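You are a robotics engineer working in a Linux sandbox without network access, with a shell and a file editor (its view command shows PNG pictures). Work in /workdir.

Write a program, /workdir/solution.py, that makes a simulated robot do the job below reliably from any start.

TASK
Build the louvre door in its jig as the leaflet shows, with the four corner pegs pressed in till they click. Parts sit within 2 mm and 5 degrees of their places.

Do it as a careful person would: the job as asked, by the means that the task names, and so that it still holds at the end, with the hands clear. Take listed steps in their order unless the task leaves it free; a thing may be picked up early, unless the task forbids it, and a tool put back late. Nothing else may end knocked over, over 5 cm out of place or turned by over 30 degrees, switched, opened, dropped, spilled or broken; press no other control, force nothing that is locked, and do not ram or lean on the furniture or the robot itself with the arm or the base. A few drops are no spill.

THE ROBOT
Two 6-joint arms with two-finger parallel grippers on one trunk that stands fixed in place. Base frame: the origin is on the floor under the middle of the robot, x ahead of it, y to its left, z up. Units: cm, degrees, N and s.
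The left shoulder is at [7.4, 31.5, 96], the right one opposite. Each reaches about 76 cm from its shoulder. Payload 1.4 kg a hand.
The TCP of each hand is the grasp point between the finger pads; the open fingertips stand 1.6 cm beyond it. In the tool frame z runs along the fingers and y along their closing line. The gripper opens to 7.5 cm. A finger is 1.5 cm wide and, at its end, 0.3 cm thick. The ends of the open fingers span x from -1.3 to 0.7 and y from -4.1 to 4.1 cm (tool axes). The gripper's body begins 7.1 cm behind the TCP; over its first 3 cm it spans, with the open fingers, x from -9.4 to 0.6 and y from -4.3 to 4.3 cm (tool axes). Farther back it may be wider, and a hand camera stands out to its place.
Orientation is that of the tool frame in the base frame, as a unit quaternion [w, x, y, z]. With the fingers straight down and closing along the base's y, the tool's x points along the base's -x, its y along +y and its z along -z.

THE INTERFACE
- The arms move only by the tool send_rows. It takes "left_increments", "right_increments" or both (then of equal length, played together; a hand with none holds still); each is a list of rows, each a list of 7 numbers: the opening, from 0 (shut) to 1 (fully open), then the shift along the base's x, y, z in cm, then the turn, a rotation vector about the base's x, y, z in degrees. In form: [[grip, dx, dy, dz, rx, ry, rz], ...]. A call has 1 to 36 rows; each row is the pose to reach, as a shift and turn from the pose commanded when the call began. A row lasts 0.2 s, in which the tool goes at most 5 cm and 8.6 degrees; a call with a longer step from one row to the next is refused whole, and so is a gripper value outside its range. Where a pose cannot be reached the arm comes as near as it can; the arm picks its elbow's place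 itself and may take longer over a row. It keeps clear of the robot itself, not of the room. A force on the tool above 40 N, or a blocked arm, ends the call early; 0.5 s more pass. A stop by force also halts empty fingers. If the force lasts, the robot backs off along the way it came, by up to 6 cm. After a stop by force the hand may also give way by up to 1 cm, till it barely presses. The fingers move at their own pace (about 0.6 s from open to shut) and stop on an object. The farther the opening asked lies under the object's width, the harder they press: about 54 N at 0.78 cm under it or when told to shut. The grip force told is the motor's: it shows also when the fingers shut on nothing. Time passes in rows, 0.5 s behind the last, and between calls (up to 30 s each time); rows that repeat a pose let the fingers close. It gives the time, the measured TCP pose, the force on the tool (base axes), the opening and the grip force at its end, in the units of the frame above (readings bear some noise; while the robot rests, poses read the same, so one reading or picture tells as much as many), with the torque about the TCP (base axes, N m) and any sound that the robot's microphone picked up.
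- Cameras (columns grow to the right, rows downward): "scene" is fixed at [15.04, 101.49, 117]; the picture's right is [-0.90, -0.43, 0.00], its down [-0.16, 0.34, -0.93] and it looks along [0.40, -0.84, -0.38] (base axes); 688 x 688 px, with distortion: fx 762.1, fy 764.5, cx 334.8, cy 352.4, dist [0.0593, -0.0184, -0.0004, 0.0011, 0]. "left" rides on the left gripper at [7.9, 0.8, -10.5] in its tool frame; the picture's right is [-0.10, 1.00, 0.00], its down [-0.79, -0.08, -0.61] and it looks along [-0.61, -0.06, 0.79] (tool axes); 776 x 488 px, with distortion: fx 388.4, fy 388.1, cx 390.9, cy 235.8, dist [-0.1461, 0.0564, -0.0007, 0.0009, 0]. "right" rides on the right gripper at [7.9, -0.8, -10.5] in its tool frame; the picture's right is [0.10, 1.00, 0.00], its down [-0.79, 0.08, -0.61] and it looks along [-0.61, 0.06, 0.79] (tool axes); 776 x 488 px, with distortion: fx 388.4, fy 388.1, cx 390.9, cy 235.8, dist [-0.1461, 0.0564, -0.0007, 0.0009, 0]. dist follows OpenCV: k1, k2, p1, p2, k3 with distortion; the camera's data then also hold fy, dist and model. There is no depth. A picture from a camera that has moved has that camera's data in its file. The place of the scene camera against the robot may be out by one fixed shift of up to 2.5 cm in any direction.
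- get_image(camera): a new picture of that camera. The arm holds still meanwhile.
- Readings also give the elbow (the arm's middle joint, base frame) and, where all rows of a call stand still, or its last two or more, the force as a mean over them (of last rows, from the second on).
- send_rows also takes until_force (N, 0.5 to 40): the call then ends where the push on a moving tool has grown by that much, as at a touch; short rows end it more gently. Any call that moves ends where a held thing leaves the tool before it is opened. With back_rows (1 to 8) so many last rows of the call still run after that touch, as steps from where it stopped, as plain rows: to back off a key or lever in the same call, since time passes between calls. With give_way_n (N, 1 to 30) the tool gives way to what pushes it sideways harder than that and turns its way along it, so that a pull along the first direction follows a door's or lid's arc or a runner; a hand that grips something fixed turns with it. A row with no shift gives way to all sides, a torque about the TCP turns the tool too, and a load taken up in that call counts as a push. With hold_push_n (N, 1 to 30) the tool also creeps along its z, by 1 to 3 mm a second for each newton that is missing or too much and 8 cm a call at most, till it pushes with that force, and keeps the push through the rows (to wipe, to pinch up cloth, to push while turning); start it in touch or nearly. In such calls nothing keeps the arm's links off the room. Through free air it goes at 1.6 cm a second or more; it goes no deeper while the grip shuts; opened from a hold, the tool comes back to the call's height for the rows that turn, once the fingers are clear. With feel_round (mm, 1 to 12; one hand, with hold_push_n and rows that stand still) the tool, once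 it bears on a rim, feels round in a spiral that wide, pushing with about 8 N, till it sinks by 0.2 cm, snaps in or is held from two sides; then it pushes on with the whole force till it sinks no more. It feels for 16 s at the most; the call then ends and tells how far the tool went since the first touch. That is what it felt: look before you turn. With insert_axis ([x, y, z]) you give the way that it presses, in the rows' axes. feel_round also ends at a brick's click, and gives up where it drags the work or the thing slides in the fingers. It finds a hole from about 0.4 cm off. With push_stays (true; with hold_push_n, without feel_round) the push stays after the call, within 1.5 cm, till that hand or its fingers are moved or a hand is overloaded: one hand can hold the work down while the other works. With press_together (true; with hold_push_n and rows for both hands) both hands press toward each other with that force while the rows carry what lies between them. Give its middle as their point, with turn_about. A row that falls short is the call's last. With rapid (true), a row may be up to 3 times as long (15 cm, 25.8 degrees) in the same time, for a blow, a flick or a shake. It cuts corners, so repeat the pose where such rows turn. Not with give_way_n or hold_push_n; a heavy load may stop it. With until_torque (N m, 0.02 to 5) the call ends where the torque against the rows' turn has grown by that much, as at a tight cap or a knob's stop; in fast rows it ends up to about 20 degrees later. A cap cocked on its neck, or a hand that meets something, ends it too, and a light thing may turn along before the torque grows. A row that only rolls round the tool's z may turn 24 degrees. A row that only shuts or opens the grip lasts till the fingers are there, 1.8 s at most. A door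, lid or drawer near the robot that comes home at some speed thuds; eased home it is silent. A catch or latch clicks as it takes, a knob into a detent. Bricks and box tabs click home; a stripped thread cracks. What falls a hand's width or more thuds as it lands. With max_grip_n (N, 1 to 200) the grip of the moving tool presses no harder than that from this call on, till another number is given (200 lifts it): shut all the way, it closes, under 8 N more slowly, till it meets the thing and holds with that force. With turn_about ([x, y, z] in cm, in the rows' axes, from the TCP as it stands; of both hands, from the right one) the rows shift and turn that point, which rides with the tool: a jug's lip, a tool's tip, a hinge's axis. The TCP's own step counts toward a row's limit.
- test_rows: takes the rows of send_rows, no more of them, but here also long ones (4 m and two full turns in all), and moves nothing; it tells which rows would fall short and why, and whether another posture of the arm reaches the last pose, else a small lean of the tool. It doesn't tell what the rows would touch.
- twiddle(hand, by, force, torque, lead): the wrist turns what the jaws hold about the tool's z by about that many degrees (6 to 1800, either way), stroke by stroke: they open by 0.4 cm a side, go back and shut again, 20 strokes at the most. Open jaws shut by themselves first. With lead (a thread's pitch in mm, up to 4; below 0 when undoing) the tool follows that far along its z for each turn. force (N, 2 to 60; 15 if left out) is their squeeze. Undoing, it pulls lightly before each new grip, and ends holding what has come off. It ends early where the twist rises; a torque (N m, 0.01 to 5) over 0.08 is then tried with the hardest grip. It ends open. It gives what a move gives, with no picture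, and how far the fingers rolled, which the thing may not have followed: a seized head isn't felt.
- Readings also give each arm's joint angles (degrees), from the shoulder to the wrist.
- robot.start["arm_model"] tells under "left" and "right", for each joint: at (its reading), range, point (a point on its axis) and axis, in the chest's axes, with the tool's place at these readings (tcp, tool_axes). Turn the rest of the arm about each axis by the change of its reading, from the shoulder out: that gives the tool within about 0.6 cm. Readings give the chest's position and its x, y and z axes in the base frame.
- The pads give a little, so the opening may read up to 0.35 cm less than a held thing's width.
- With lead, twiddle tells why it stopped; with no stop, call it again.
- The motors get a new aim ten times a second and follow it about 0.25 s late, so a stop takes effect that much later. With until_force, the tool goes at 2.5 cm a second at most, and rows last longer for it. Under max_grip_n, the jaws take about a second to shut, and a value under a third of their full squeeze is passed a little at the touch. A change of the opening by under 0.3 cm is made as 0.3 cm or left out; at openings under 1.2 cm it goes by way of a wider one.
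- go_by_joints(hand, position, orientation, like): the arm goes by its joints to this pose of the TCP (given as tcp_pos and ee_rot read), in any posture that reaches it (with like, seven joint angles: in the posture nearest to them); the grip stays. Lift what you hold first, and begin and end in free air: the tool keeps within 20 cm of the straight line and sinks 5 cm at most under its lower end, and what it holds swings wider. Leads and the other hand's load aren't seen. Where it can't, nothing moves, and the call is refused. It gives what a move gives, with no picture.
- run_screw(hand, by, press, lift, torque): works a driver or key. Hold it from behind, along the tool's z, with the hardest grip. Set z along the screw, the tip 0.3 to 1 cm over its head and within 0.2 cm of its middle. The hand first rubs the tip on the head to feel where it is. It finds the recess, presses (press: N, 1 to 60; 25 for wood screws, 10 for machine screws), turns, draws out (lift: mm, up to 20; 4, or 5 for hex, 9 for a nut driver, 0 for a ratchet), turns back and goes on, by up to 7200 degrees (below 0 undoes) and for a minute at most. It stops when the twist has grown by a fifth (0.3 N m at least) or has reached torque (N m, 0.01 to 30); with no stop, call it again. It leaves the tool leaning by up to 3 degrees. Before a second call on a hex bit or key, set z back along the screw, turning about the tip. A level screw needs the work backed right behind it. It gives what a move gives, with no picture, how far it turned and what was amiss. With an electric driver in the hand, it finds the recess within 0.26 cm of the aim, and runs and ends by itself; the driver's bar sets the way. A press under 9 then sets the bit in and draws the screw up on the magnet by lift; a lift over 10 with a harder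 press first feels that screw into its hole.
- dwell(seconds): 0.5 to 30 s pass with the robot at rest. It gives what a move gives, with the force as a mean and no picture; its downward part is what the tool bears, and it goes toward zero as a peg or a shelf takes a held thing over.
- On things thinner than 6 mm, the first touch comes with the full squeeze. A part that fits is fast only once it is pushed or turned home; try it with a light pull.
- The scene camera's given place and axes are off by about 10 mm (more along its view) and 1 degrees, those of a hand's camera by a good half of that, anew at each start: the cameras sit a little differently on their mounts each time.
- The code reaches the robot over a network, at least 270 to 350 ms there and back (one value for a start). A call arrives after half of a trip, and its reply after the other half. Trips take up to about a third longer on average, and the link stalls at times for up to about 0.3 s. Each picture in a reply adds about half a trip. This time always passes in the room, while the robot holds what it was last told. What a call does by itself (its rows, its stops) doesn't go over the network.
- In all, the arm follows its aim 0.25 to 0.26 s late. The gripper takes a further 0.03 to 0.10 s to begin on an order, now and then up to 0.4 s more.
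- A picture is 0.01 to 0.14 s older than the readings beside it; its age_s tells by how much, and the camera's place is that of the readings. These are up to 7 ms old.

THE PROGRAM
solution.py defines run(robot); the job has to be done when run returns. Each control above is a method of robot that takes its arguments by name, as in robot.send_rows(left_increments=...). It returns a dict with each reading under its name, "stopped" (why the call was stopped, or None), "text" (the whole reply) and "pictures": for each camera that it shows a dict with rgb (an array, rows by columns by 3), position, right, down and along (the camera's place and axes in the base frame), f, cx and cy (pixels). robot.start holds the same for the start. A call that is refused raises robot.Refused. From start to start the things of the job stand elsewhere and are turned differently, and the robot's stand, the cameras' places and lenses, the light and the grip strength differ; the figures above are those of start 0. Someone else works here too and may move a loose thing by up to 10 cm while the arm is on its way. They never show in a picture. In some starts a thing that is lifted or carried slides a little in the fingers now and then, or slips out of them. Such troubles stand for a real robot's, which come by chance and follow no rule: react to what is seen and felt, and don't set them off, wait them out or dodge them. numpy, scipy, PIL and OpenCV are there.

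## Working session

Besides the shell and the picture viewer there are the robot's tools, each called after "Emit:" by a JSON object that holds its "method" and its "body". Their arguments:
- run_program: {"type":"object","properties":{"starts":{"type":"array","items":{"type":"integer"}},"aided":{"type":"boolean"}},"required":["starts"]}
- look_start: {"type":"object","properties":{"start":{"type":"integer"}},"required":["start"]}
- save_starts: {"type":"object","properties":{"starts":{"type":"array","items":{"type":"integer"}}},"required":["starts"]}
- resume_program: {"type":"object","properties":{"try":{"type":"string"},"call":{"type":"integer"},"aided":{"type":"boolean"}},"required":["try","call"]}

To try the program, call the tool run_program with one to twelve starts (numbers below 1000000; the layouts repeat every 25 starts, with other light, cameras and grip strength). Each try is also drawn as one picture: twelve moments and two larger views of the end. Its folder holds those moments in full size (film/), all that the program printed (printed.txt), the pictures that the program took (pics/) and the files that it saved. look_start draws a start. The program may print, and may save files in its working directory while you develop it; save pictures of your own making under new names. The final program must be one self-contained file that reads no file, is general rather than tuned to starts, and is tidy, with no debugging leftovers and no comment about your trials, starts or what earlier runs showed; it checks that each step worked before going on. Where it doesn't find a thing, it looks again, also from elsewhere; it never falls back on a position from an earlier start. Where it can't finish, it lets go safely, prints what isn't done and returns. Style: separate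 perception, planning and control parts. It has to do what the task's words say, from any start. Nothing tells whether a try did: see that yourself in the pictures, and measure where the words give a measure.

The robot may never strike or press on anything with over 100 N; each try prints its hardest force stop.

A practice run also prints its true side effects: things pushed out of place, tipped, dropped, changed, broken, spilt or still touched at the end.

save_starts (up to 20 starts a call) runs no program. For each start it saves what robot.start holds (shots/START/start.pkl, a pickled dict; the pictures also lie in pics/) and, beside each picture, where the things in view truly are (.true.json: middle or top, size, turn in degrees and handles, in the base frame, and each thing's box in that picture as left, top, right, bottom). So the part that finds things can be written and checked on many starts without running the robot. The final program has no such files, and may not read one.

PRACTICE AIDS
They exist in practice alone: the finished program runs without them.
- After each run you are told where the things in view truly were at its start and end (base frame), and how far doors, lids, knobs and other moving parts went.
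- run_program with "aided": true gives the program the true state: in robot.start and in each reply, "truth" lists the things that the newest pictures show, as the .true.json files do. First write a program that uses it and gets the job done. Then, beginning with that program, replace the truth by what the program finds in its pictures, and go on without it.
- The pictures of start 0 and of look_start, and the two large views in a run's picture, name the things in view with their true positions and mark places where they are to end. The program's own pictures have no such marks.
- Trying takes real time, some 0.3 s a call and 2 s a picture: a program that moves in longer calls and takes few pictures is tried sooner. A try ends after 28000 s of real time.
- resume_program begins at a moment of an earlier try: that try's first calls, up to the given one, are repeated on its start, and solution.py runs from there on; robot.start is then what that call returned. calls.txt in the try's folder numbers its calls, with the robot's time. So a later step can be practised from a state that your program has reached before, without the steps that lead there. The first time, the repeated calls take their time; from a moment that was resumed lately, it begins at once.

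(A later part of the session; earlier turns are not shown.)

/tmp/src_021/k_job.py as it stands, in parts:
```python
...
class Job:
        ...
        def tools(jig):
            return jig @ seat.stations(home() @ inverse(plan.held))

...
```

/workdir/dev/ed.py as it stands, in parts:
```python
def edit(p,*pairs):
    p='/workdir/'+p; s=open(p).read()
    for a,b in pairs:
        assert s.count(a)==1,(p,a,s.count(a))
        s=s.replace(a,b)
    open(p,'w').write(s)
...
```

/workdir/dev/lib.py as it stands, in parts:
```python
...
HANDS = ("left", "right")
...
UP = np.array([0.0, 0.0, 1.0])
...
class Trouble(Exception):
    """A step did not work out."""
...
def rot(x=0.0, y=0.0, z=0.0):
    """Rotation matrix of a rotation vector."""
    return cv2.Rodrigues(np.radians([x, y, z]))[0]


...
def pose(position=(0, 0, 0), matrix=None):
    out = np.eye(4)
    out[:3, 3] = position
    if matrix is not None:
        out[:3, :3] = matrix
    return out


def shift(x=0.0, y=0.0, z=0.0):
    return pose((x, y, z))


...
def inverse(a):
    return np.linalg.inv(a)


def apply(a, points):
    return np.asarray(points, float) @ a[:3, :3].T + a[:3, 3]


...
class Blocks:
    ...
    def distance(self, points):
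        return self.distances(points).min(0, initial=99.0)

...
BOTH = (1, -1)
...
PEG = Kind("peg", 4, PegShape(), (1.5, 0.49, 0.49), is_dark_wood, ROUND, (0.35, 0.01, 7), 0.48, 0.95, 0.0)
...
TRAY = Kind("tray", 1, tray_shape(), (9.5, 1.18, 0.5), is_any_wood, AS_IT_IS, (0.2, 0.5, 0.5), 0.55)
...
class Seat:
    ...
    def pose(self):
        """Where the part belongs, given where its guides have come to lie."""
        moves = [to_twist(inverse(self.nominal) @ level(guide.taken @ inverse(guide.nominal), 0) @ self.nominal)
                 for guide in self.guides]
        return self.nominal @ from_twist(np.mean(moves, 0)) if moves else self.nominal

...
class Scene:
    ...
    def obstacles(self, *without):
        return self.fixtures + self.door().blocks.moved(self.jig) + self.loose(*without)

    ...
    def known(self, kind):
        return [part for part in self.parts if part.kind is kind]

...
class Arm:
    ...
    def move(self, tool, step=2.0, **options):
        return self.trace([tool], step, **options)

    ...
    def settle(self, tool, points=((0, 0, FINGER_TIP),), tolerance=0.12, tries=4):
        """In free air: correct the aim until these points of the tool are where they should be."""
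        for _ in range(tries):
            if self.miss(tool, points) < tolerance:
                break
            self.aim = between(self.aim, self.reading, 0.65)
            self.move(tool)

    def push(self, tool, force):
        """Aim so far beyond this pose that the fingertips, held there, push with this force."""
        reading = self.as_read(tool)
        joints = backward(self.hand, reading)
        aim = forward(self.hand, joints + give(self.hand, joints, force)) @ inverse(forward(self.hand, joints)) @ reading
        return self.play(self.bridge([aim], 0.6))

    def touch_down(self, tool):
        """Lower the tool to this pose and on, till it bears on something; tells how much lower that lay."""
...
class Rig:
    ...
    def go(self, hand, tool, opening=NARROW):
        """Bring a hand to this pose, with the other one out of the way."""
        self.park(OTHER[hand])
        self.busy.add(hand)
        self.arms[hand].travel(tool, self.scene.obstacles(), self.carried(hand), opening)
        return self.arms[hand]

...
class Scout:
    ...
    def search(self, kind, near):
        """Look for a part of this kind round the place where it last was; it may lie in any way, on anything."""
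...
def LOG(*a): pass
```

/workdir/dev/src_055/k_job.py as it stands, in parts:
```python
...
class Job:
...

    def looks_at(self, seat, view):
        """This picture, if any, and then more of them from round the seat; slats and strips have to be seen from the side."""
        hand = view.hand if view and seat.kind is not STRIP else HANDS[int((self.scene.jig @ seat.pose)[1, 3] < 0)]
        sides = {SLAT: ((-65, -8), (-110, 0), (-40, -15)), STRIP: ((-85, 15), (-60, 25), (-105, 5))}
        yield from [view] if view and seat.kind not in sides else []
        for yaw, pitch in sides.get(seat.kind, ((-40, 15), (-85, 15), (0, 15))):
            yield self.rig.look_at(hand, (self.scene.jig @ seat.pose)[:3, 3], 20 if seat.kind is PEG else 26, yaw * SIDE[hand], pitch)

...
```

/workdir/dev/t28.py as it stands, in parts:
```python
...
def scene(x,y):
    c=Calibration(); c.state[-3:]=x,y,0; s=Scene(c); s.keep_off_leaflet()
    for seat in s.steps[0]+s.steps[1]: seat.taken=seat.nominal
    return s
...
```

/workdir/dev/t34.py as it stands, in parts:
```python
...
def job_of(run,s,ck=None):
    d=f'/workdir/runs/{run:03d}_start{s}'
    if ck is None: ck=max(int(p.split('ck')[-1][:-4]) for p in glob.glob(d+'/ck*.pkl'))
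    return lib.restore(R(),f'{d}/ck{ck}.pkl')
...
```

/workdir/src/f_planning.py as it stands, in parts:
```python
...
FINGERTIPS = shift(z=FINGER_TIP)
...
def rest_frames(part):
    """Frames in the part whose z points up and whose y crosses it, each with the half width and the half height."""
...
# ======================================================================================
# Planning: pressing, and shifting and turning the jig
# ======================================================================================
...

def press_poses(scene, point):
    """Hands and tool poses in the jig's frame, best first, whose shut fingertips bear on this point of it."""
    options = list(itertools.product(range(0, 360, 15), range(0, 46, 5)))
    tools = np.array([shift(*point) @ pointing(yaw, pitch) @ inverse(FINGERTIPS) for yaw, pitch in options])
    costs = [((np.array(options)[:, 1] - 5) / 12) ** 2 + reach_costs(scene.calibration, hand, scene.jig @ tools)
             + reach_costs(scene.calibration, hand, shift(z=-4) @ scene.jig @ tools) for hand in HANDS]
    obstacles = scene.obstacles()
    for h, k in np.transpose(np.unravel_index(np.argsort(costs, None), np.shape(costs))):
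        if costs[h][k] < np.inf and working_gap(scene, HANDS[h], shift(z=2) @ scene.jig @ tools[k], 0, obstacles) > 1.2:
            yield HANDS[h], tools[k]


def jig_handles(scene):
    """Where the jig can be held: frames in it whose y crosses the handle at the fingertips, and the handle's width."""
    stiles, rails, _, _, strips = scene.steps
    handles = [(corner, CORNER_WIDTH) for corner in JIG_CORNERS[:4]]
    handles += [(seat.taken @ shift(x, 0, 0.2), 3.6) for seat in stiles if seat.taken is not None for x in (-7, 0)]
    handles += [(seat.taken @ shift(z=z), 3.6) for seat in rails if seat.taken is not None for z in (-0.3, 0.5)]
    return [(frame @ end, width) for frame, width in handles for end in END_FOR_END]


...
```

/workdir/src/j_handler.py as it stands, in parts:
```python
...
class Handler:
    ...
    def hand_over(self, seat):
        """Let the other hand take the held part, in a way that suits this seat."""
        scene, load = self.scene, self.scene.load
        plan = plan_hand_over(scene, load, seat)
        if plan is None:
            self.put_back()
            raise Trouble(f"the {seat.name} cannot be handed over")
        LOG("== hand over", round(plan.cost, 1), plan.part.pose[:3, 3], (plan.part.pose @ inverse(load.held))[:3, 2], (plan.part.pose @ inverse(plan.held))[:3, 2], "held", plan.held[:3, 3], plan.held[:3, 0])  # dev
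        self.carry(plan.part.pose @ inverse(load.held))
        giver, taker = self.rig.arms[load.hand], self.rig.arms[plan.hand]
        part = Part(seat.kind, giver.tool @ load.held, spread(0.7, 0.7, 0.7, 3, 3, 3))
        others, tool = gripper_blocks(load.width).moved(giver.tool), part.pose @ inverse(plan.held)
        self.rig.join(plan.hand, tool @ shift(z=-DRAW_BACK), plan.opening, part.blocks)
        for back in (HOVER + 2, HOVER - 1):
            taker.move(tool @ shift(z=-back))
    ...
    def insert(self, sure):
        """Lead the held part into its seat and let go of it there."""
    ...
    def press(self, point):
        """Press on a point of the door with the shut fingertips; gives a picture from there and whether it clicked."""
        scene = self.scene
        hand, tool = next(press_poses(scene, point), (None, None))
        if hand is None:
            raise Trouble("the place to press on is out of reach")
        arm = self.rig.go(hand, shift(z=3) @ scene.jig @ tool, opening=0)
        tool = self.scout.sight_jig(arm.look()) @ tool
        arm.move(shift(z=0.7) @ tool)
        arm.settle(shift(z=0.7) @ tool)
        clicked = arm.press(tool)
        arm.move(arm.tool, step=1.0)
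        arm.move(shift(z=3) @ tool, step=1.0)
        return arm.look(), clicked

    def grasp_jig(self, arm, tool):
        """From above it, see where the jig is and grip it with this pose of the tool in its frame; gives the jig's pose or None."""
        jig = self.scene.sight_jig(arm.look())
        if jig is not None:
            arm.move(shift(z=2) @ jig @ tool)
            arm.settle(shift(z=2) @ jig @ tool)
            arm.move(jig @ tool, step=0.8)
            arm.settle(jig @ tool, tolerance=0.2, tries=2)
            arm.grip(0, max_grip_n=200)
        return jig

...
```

View /tmp/a.png

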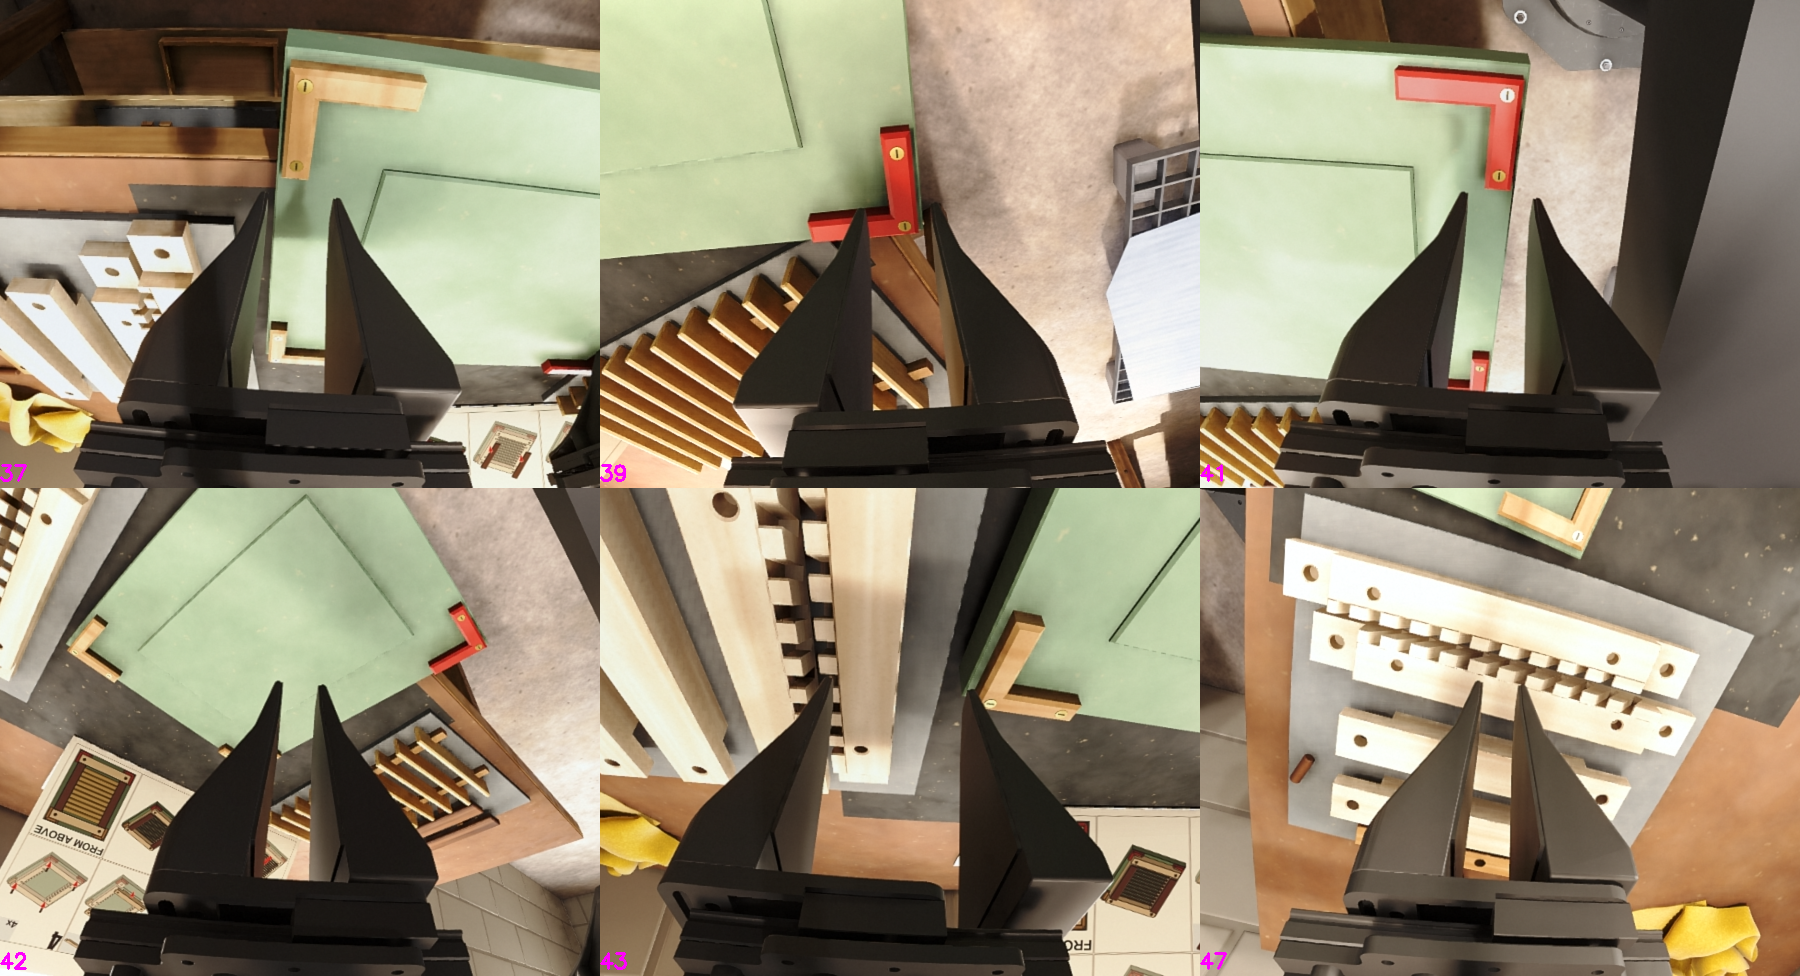

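```bash
cd /workdir; python - <<'E'
import sys; sys.path.insert(0,'dev')
from ed import edit
edit('src/f_planning.py',('''def jig_handles(scene):''','''def way_clear(scene, part):
    """The shortest shift that gives the fingers room on both sides of a part; zero if there is no better place."""
    def room(way):
        passing = min(obstacles.distance(outline + share * way).min() for share in (0.3, 0.6, 1))
        return min(obstacles.distance(flanks + way).min(), 1.8) - 0.1 * np.linalg.norm(way) - 9 * (passing < -0.2)

    obstacles, (frame, width, height) = scene.obstacles(part), rest_frames(part)[0]
    flanks, outline = (apply(frame, [(x, side * width, height - 0.3) for x in np.linspace(-length, length, 9) for side in BOTH])
                       for length in (5, part.kind.size[0]))
    return max((rot(z=angle) @ (distance, 0, 0) for distance in (0, 1.2, 2, 3, 5) for angle in range(0, 360, 30)), key=room)


def jig_handles(scene):'''),
('# Planning: pressing, and shifting and turning the jig','# Planning: pressing and sliding parts, and shifting and turning the jig'),
('''def press_poses(scene, point):
    """Hands and tool poses in the jig's frame, best first, whose shut fingertips bear on this point of it."""''',
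'''def plan_press(scene, point):
    """The best hand and tool pose whose shut fingertips bear on this point; point and pose are in the jig's frame."""'''),
('''            yield HANDS[h], tools[k]
''','''            return HANDS[h], tools[k]
    raise Trouble("the place to press on is out of reach")
'''))
edit('src/j_handler.py',('''        scene = self.scene
        hand, tool = next(press_poses(scene, point), (None, None))
        if hand is None:
            raise Trouble("the place to press on is out of reach")
''','''        hand, tool = plan_press(self.scene, point)
'''),
('''    def grasp_jig(self, arm, tool):''','''    def slide(self, part, way):
        """Slide a part this way with the shut fingertips on its top, and see where it has got to."""
        scene, ahead, (_, _, height) = self.scene, way / np.linalg.norm(way), rest_frames(part)[0]
        hand, tool = plan_press(scene, apply(inverse(scene.jig), part.pose[:3, 3] + height * UP - 0.5 * ahead))
        tool = scene.jig @ tool
        arm = self.rig.go(hand, shift(z=3) @ tool, opening=0)
        arm.settle(shift(z=1) @ tool)
        tool = shift(z=-arm.touch_down(tool)) @ tool
        for share in np.linspace(0, 1, 5):
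            arm.push(shift(*share * (way + 0.3 * ahead)) @ tool, 3 * (share > 0) * ahead - 7 * UP)
            LOG("   slide", (arm.tool - tool)[:3] @ FINGERTIPS[:, 3], arm.force)  # dev
        arm.move(arm.tool)
        arm.move(shift(z=3) @ arm.tool, step=1.0)
        scene.parts.remove(part)
        self.scout.search(part.kind, part.pose[:3, 3] + way)

    def grasp_jig(self, arm, tool):'''))
edit('src/k_job.py',('''        if plan is None:
            raise Trouble(f"there is no {seat.kind.name} in reach")''','''        if plan is None:
            self.make_room(seat.kind)
            raise Trouble(f"there is no {seat.kind.name} that can be taken")'''),
('''    def looks_at(self, seat, view):''','''    def make_room(self, kind):
        """If a part of this kind is hemmed in, slide it clear."""
        for part in self.scene.known(kind) if kind is not PEG else ():
            if (way := way_clear(self.scene, part)).any():
                LOG("== slide", kind.name, way)  # dev
                return self.handler.slide(part, way)

    def looks_at(self, seat, view):'''))
E
grep -n press_poses src/*.py; ls runs/058_start275/ck*; dev/res.sh 58 275 331 "scene.steps=scene.steps[:1]+tuple(s[:0] for s in scene.steps[1:4])+([scene.steps[0][0]],)"; cd dev; python - <<'E'
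from t34 import *
j=job_of(58,275,331); sc=j.scene
for p in sc.parts:
    if p.kind not in (PEG,TRAY): print(p.kind.name,p.pose[:3,3],way_clear(sc,p))
E
```

```text
runs/058_start275/ck331.pkl
runs/058_start275/ck53.pkl
right stile [ 53.01 -10.95  76.39] [-0.6  -1.04  0.  ]
rail [ 53.3 -24.   76.3] [0. 0. 0.]
rail [ 53.18 -17.56  76.3 ] [0. 0. 0.]
cover strip [49.22 61.88 76.55] [0. 0. 0.]
cover strip [49.55 56.01 76.63] [1.04 0.6  0.  ]
slat [51.67 44.23 76.54] [0. 0. 0.]
slat [48.58 44.06 76.52] [0. 0. 0.]
slat [45.49 43.87 76.47] [0. 0. 0.]
slat [36.21 43.35 76.44] [0. 0. 0.]
slat [54.77 44.39 76.52] [0. 0. 0.]
slat [57.91 44.59 76.56] [0. 0. 0.]
slat [39.29 43.54 76.43] [0. 0. 0.]
slat [60.99 44.75 76.57] [0. 0. 0.]
slat [64.22 44.84 76.49] [0. 0. 0.]
slat [42.41 43.69 76.45] [0. 0. 0.]
left stile [50.64 -6.51 76.34] [0.6  1.04 0.  ]
```

```bash
cd /workdir; ls; ls src dev; wc -l src/*.py; cat dev/build.sh; cat dev/res.sh; cat dev/hooks.py | head -120; cat dev/x8.py
```

```text
dev
pics
runs
shots
solution.py
src
start0
summ.py
dev:
a1.py
base0.py
build.sh
chk.py
ed.py
eng0.py
err.pkl
hooks.py
j.pkl
kin0.py
lg.sh
lib.py
lost.py
mont.py
mv.py
pg.py
q.py
rep.py
res.sh
rl.py
s.pkl
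shp.py
sl.py
sl2.py
sp.py
src_055
st.py
stray.py
t1.py
t10.py
t11.py
t12.py
t13.py
t14.py
t15.py
t16.py
t17.py
t18.py
t19.py
t2.py
t20.py
t21.py
t22.py
t23.py
t24.py
t25.py
t26.py
t27.py
t28.py
t29.py
t3.py
t30.py
t31.py
t32.py
t33.py
t34.py
t35.py
t36.py
t37.py
t38.py
t39.py
t4.py
t40.py
t41.py
t42.py
t43.py
t44.py
t45.py
t46.py
t47.py
t48.py
t49.py
t5.py
t50.py
t51.py
t52.py
t53.py
t54.py
t6.py
t60.py
t61.py
t7.py
t70.py
t71.py
t72.py
t73.py
t74.py
t75.py
t76.py
t77.py
t8.py
t80.py
t81.py
t82.py
t83.py
t84.py
t9.py
tools.py
tr.sh
v4.pkl
x1.py
x11.py
x12.py
x13.py
x14.py
x2.py
x3.py
x4.py
x5.py
x6.py
x7.py
x8.py
x9.py
xs.py

src:
a_geometry.py
b_shapes.py
c_arm.py
d_perception.py
e_parts.py
e_scene.py
f_planning.py
h_control.py
i_scout.py
j_handler.py
k_job.py
   144 src/a_geometry.py
   211 src/b_shapes.py
   143 src/c_arm.py
   285 src/d_perception.py
   224 src/e_parts.py
   276 src/e_scene.py
   478 src/f_planning.py
   207 src/h_control.py
   186 src/i_scout.py
   287 src/j_handler.py
   160 src/k_job.py
  2601 total
#!/bin/bash
# usage: build.sh [extra files appended]
cd /workdir; (cat src/[a-z]_*.py; echo 'def LOG(*a): pass') > dev/lib.py; cat dev/lib.py "$@" > solution.py
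#!/bin/bash
# res.sh RUN START CALL [python code run on job before going on]
cd /workdir
cat > /tmp/x.py <<EOT
def run(robot):
    robot=Counter(robot); job=restore(robot,'/workdir/runs/$(printf %03d $1)_start$2/ck$3.pkl'); refresh(job); scene=job.scene
    $4
    try: job.build()
    except Trouble as t: LOG('FAILED',t); print('FAILED',t)
    checkpoint(job); job.finish()
EOT
dev/build.sh dev/hooks.py /tmp/x.py


# ---- development hooks
import pickle, time
np.set_printoptions(precision=2, suppress=True, linewidth=200)
class Counter:
    def __init__(s, robot): s._r=robot; s.n=0; s.t=0
    def __getattr__(s, k):
        f=getattr(s._r,k)
        if k in('start','Refused'): return f
        def g(**kw):
            s.n+=1; r=f(**kw); s.t=r.get('time',s.t)
            if r.get('stopped'): LOG('   STOP',s.n,r['stopped'][:150])
            for key in r:
                if 'heard' in key or 'reach' in key: LOG('   NOTE',s.n,key,r[key],*([r[key.split()[0]+k] for k in ('_tcp_pos','_ee_rot','_joint angles')] if 'reach' in key else []))
            return r
        return g
VIEWS=[0]; LOADS=[None]
_look=Arm.look
def look(self):
    v=_look(self); v.number=VIEWS[0]; VIEWS[0]+=1
    d={k:x for k,x in v.picture.items() if k!='rgb'}
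    d['png']=cv2.imencode('.png',v.rgb)[1]
    pickle.dump(dict(pic=d,tool=v.tool,mount=v.mount,opening=self.width,hand=v.hand,reading=v.reading,call=self.robot.n,load=LOADS[0] and LOADS[0].load and LOADS[0].load.held,cal=(self.calibration.state.copy(),self.calibration.cov.copy())),open(f'v{v.number:03d}.pkl','wb'))
    return v
Arm.look=look
LOGF=open('log.txt','w'); ROBOT=[None]
def LOG(*a): print(f'[{ROBOT[0].n}]',*a,file=LOGF,flush=True)
_ci=Counter.__init__
def ci(s,robot): _ci(s,robot); ROBOT[0]=s
Counter.__init__=ci
KINDS={k.name:k for k in (LEFT_STILE,RIGHT_STILE,RAIL,PEG,SLAT,STRIP,TRAY)}
class _P(pickle.Pickler):
    def persistent_id(s,o):
        if isinstance(o,Kind): return ('kind',o.name)
        if isinstance(o,Counter): return ('robot',)
        if isinstance(o,type) and o.__name__ in globals() and globals()[o.__name__] is o and o.__module__==Job.__module__: return ('cls',o.__name__)
        if isinstance(o,dict) and 'pictures' in o and 'text' in o: return ('reply',)
        if isinstance(o,list) and any(o is v for v in LEAD_IN.values()): return ('lead',[k for k,v in LEAD_IN.items() if v is o][0])
    def reducer_override(s,o):
        if type(o).__module__==Job.__module__ and not isinstance(o,type) and hasattr(o,'__dict__') and not callable(o): return (object.__new__,(type(o),),o.__dict__)
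        return NotImplemented
def checkpoint(job):
    LOADS[0]=job.scene
    _P(open(f'ck{ROBOT[0].n}.pkl','wb')).dump(job); LOG('CHECKPOINT')
def restore(robot,path):
    class U(pickle.Unpickler):
        def persistent_load(s,i): return {'kind':lambda:KINDS[i[1]],'robot':lambda:robot,'cls':lambda:globals()[i[1]],'reply':lambda:None,'lead':lambda:LEAD_IN[i[1]]}[i[0]]()
    job=U(open(path,'rb')).load(); robot.n=int(path.split('ck')[-1][:-4]); return job
def refresh(job):
    sc=job.scene; old={s.name:s for s in sc.seats}; sc.steps=leaflet_steps()
    for new in sc.seats:
        o=old[new.name]; new.taken,new.done,new.presses=o.taken,o.done,getattr(o,'presses',0)
    sc.failed_grips=[]; job.handler.strokes=0; job.handler.barred=[]
    if not hasattr(sc,'first_jig'): sc.first_jig=job.scout.first_jig; sc.fixtures+=Blocks.box((-80,-90,0),(80,-76,80),shift(*sc.first_jig[:2,3],BENCH))
    if not hasattr(job.scout,'lost_at'): job.scout.lost_at={}
    if not hasattr(sc,'vacated'): sc.vacated={LEFT_STILE:shift(job.scout.first_jig[0,3],job.scout.first_jig[1,3]-19.5,76.3)}
    for p in sc.parts: p.sought=False
    f=Scene(Calibration()); f.calibration.forget_jig(sc.first_jig); f.mark_out(); sc.fixtures=f.fixtures
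    sc.vacated={k:(v if isinstance(v,list) else [v]) for k,v in sc.vacated.items()}
def run(robot):
    robot=Counter(robot); job=Job(robot)
    try: job.build()
    except Trouble as t: LOG('FAILED',t); print('FAILED',t)
    checkpoint(job); job.finish()
```

```bash
cd /workdir; cat src/k_job.py
```

```text
# ======================================================================================
# The job
# ======================================================================================

class Job:
    def __init__(self, robot):
        self.rig = Rig(robot)
        self.scene, self.scout = self.rig.scene, Scout(self.rig)
        self.handler = Handler(self.rig, self.scout)

    def fetch(self, seat):
        """Take up a part for this seat."""
        plan = plan_next(self.scene, seat)
        if plan is None:
            self.scout.survey_anew(seat.kind)
            plan = plan_next(self.scene, seat)
        if plan is None:
            self.make_room(seat.kind)
            raise Trouble(f"there is no {seat.kind.name} that can be taken")
        LOG("==", seat.name, plan.hand, "cost", round(plan.cost, 1), "to seat" if plan.seat else "to hand" if plan.target is None else "to rest", plan.part.pose[:3, 3], "roll", plan.roll, "held", plan.held[:3, 3], plan.held[:3, 0])  # dev
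        taken_from = plan.part.pose
        self.handler.pick(plan)
        if seat.kind is SLAT and plan.seat and plan.cost > 7 and np.linalg.norm((plan.part.pose - taken_from)[:2, 3]) > 2.5:
            self.handler.put_back()  # into a handier slot of the rack, for a better grip

    def make_room(self, kind):
        """If a part of this kind is hemmed in, slide it clear."""
        for part in self.scene.known(kind) if kind is not PEG else ():
            if (way := way_clear(self.scene, part)).any():
                LOG("== slide", kind.name, way)  # dev
                return self.handler.slide(part, way)

    def looks_at(self, seat, view):
        """This picture, if any, and then more of them from round the seat; slats and strips have to be seen from the side."""
        hand = view.hand if view and seat.kind is not STRIP else HANDS[int((self.scene.jig @ seat.pose)[1, 3] < 0)]
        sides = {SLAT: ((-65, -8), (-110, 0), (-40, -15)), STRIP: ((-85, 15), (-60, 25), (-105, 5))}
        yield from [view] if view and seat.kind not in sides else []
        for yaw, pitch in sides.get(seat.kind, ((-40, 15), (-85, 15), (0, 15))):
            yield self.rig.look_at(hand, (self.scene.jig @ seat.pose)[:3, 3], 20 if seat.kind is PEG else 26, yaw * SIDE[hand], pitch)

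    def inspect(self, seat, first_view=None):
        """See how the part in this seat sits; one that has gone astray counts as loose again."""
        scene, kind, amiss = self.scene, seat.kind, []
        for view in self.looks_at(seat, first_view):
            jig = scene.sight_jig(view) if view is first_view else self.scout.sight_jig(view)
            fit = None if jig is None else scene.sight_in_seat(view, jig, seat)
            LOG(f"  RESULT {seat.name} v{view.number}", fit and (fit.count, round(fit.share, 2), to_twist(inverse(seat.turned_like(seat.nominal, fit.pose)) @ fit.pose), round(seat.height_of(fit.pose), 2)))  # dev
            if fit and seat.height_of(fit.pose) < 0.25:
                return seat.note(fit.pose)
            amiss += [fit] if fit else []
            if len(amiss) > 1 and amiss[0].share + amiss[1].share > 1.4:
                break
        seat.taken, seat.presses = None, 0
        if not amiss:
            raise Lost(kind, (scene.jig @ seat.pose)[:3, 3])
        fit = max(amiss, key=lambda fit: fit.merit)
        scene.add(Part(kind, scene.jig @ fit.pose, fit.cov))
        raise Trouble(f"the {seat.name} does not sit right")

    def advance(self, seat, sure):
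        """Do the next thing that this seat needs."""
        self.handler.shift_jig(seat)
        if abs(heading(self.scene.jig)) > 45:
            self.handler.turn_jig()
        elif seat.taken is None:
            if self.scene.load is None:
                self.fetch(seat)
            elif self.scene.load.target is None:
                self.handler.hand_over(seat)
            elif self.scene.load.seat is None:
                self.handler.relay(sure)
            else:
                self.inspect(seat, self.handler.insert(sure))
                seat.done = seat.kind is not PEG
        elif seat.kind is PEG:
            view, clicked = self.handler.press(seat.taken[:3, 3] + (0, 0, PegShape.HALF))
            seat.presses += 1
            self.inspect(seat, view)
            seat.done = clicked or seat.presses > 1 and seat.taken[2, 3] < 2.2
        else:
            self.inspect(seat)
            seat.done = True

    def fill(self, seat):
        """Work on this seat till its part is home; what goes wrong is cleared up and tried anew."""
        troubles = 0
        for _ in range(40):
            if seat.done:
                return
            try:
                try:
                    self.advance(seat, sure=troubles > 0)
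                except Trouble:
                    if self.scene.load:
                        self.handler.check_load()
                    raise
            except Lost as lost:
                LOG("LOST", lost, lost.near)  # dev
                self.scout.search(lost.kind, lost.near)
            except Trouble as trouble:
                LOG("TROUBLE", trouble)  # dev
                troubles += 1
                if troubles > 5:
                    raise
        raise Trouble(f"the {seat.name} is not in")

    def review(self, step):
        """Look over the parts of a step once more; gives those that this picture does not bear out, which count as not done."""
        scene = self.scene
        hand = min(self.rig.busy, default="left")
        view = self.rig.look_at(hand, scene.jig[:3, 3] - (2, 0, 0), 32, -20 * SIDE[hand], 10)
        jig = scene.sight_jig(view)
        for seat in step:
            fit = None if jig is None else scene.sight_in_seat(view, jig, seat)
            LOG(f"  review {seat.name} v{view.number}", fit and (fit.count, round(fit.share, 2), round(seat.height_of(fit.pose), 2)))  # dev
            seat.done = fit is not None and seat.height_of(fit.pose) < 0.3
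        return [seat for seat in step if not seat.done]

    def build(self):
        if self.scene.first_jig is None:  # dev
            self.scout.calibrate()
            for hand in ("right", "left"):
                self.scout.survey(hand)
        for step in self.scene.steps:
            if all(seat.done for seat in step) and step is not self.scene.steps[-1]: continue  # dev
            for seat in step:
                if not seat.done: checkpoint(self)  # dev
                self.fill(seat)
            for _ in range(2 * (step[0].kind is not PEG)):
                doubted = self.review(step)
                for seat in doubted:
                    self.fill(seat)
                if not doubted:
                    break

    def finish(self):
        """Put down what is still held, and take the hands away."""
        with contextlib.suppress(Trouble):
            if self.scene.load:
                self.handler.put_back()
        with contextlib.suppress(Trouble):
            if self.scene.load:
                self.handler.lay_down(spare_place(self.scene, self.scene.load))
        for hand in HANDS:
            with contextlib.suppress(Trouble):
                self.rig.park(hand)


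def run(robot):
    job = Job(robot)
    try:
        job.build()
    except Trouble as trouble:
        print(f"Stopped: {trouble}.")
    finally:
        job.finish()
    undone = [seat.name for seat in job.scene.seats if not seat.done]
    print("Not done: " + ", ".join(undone) if undone else "The louvre door is built.")
```

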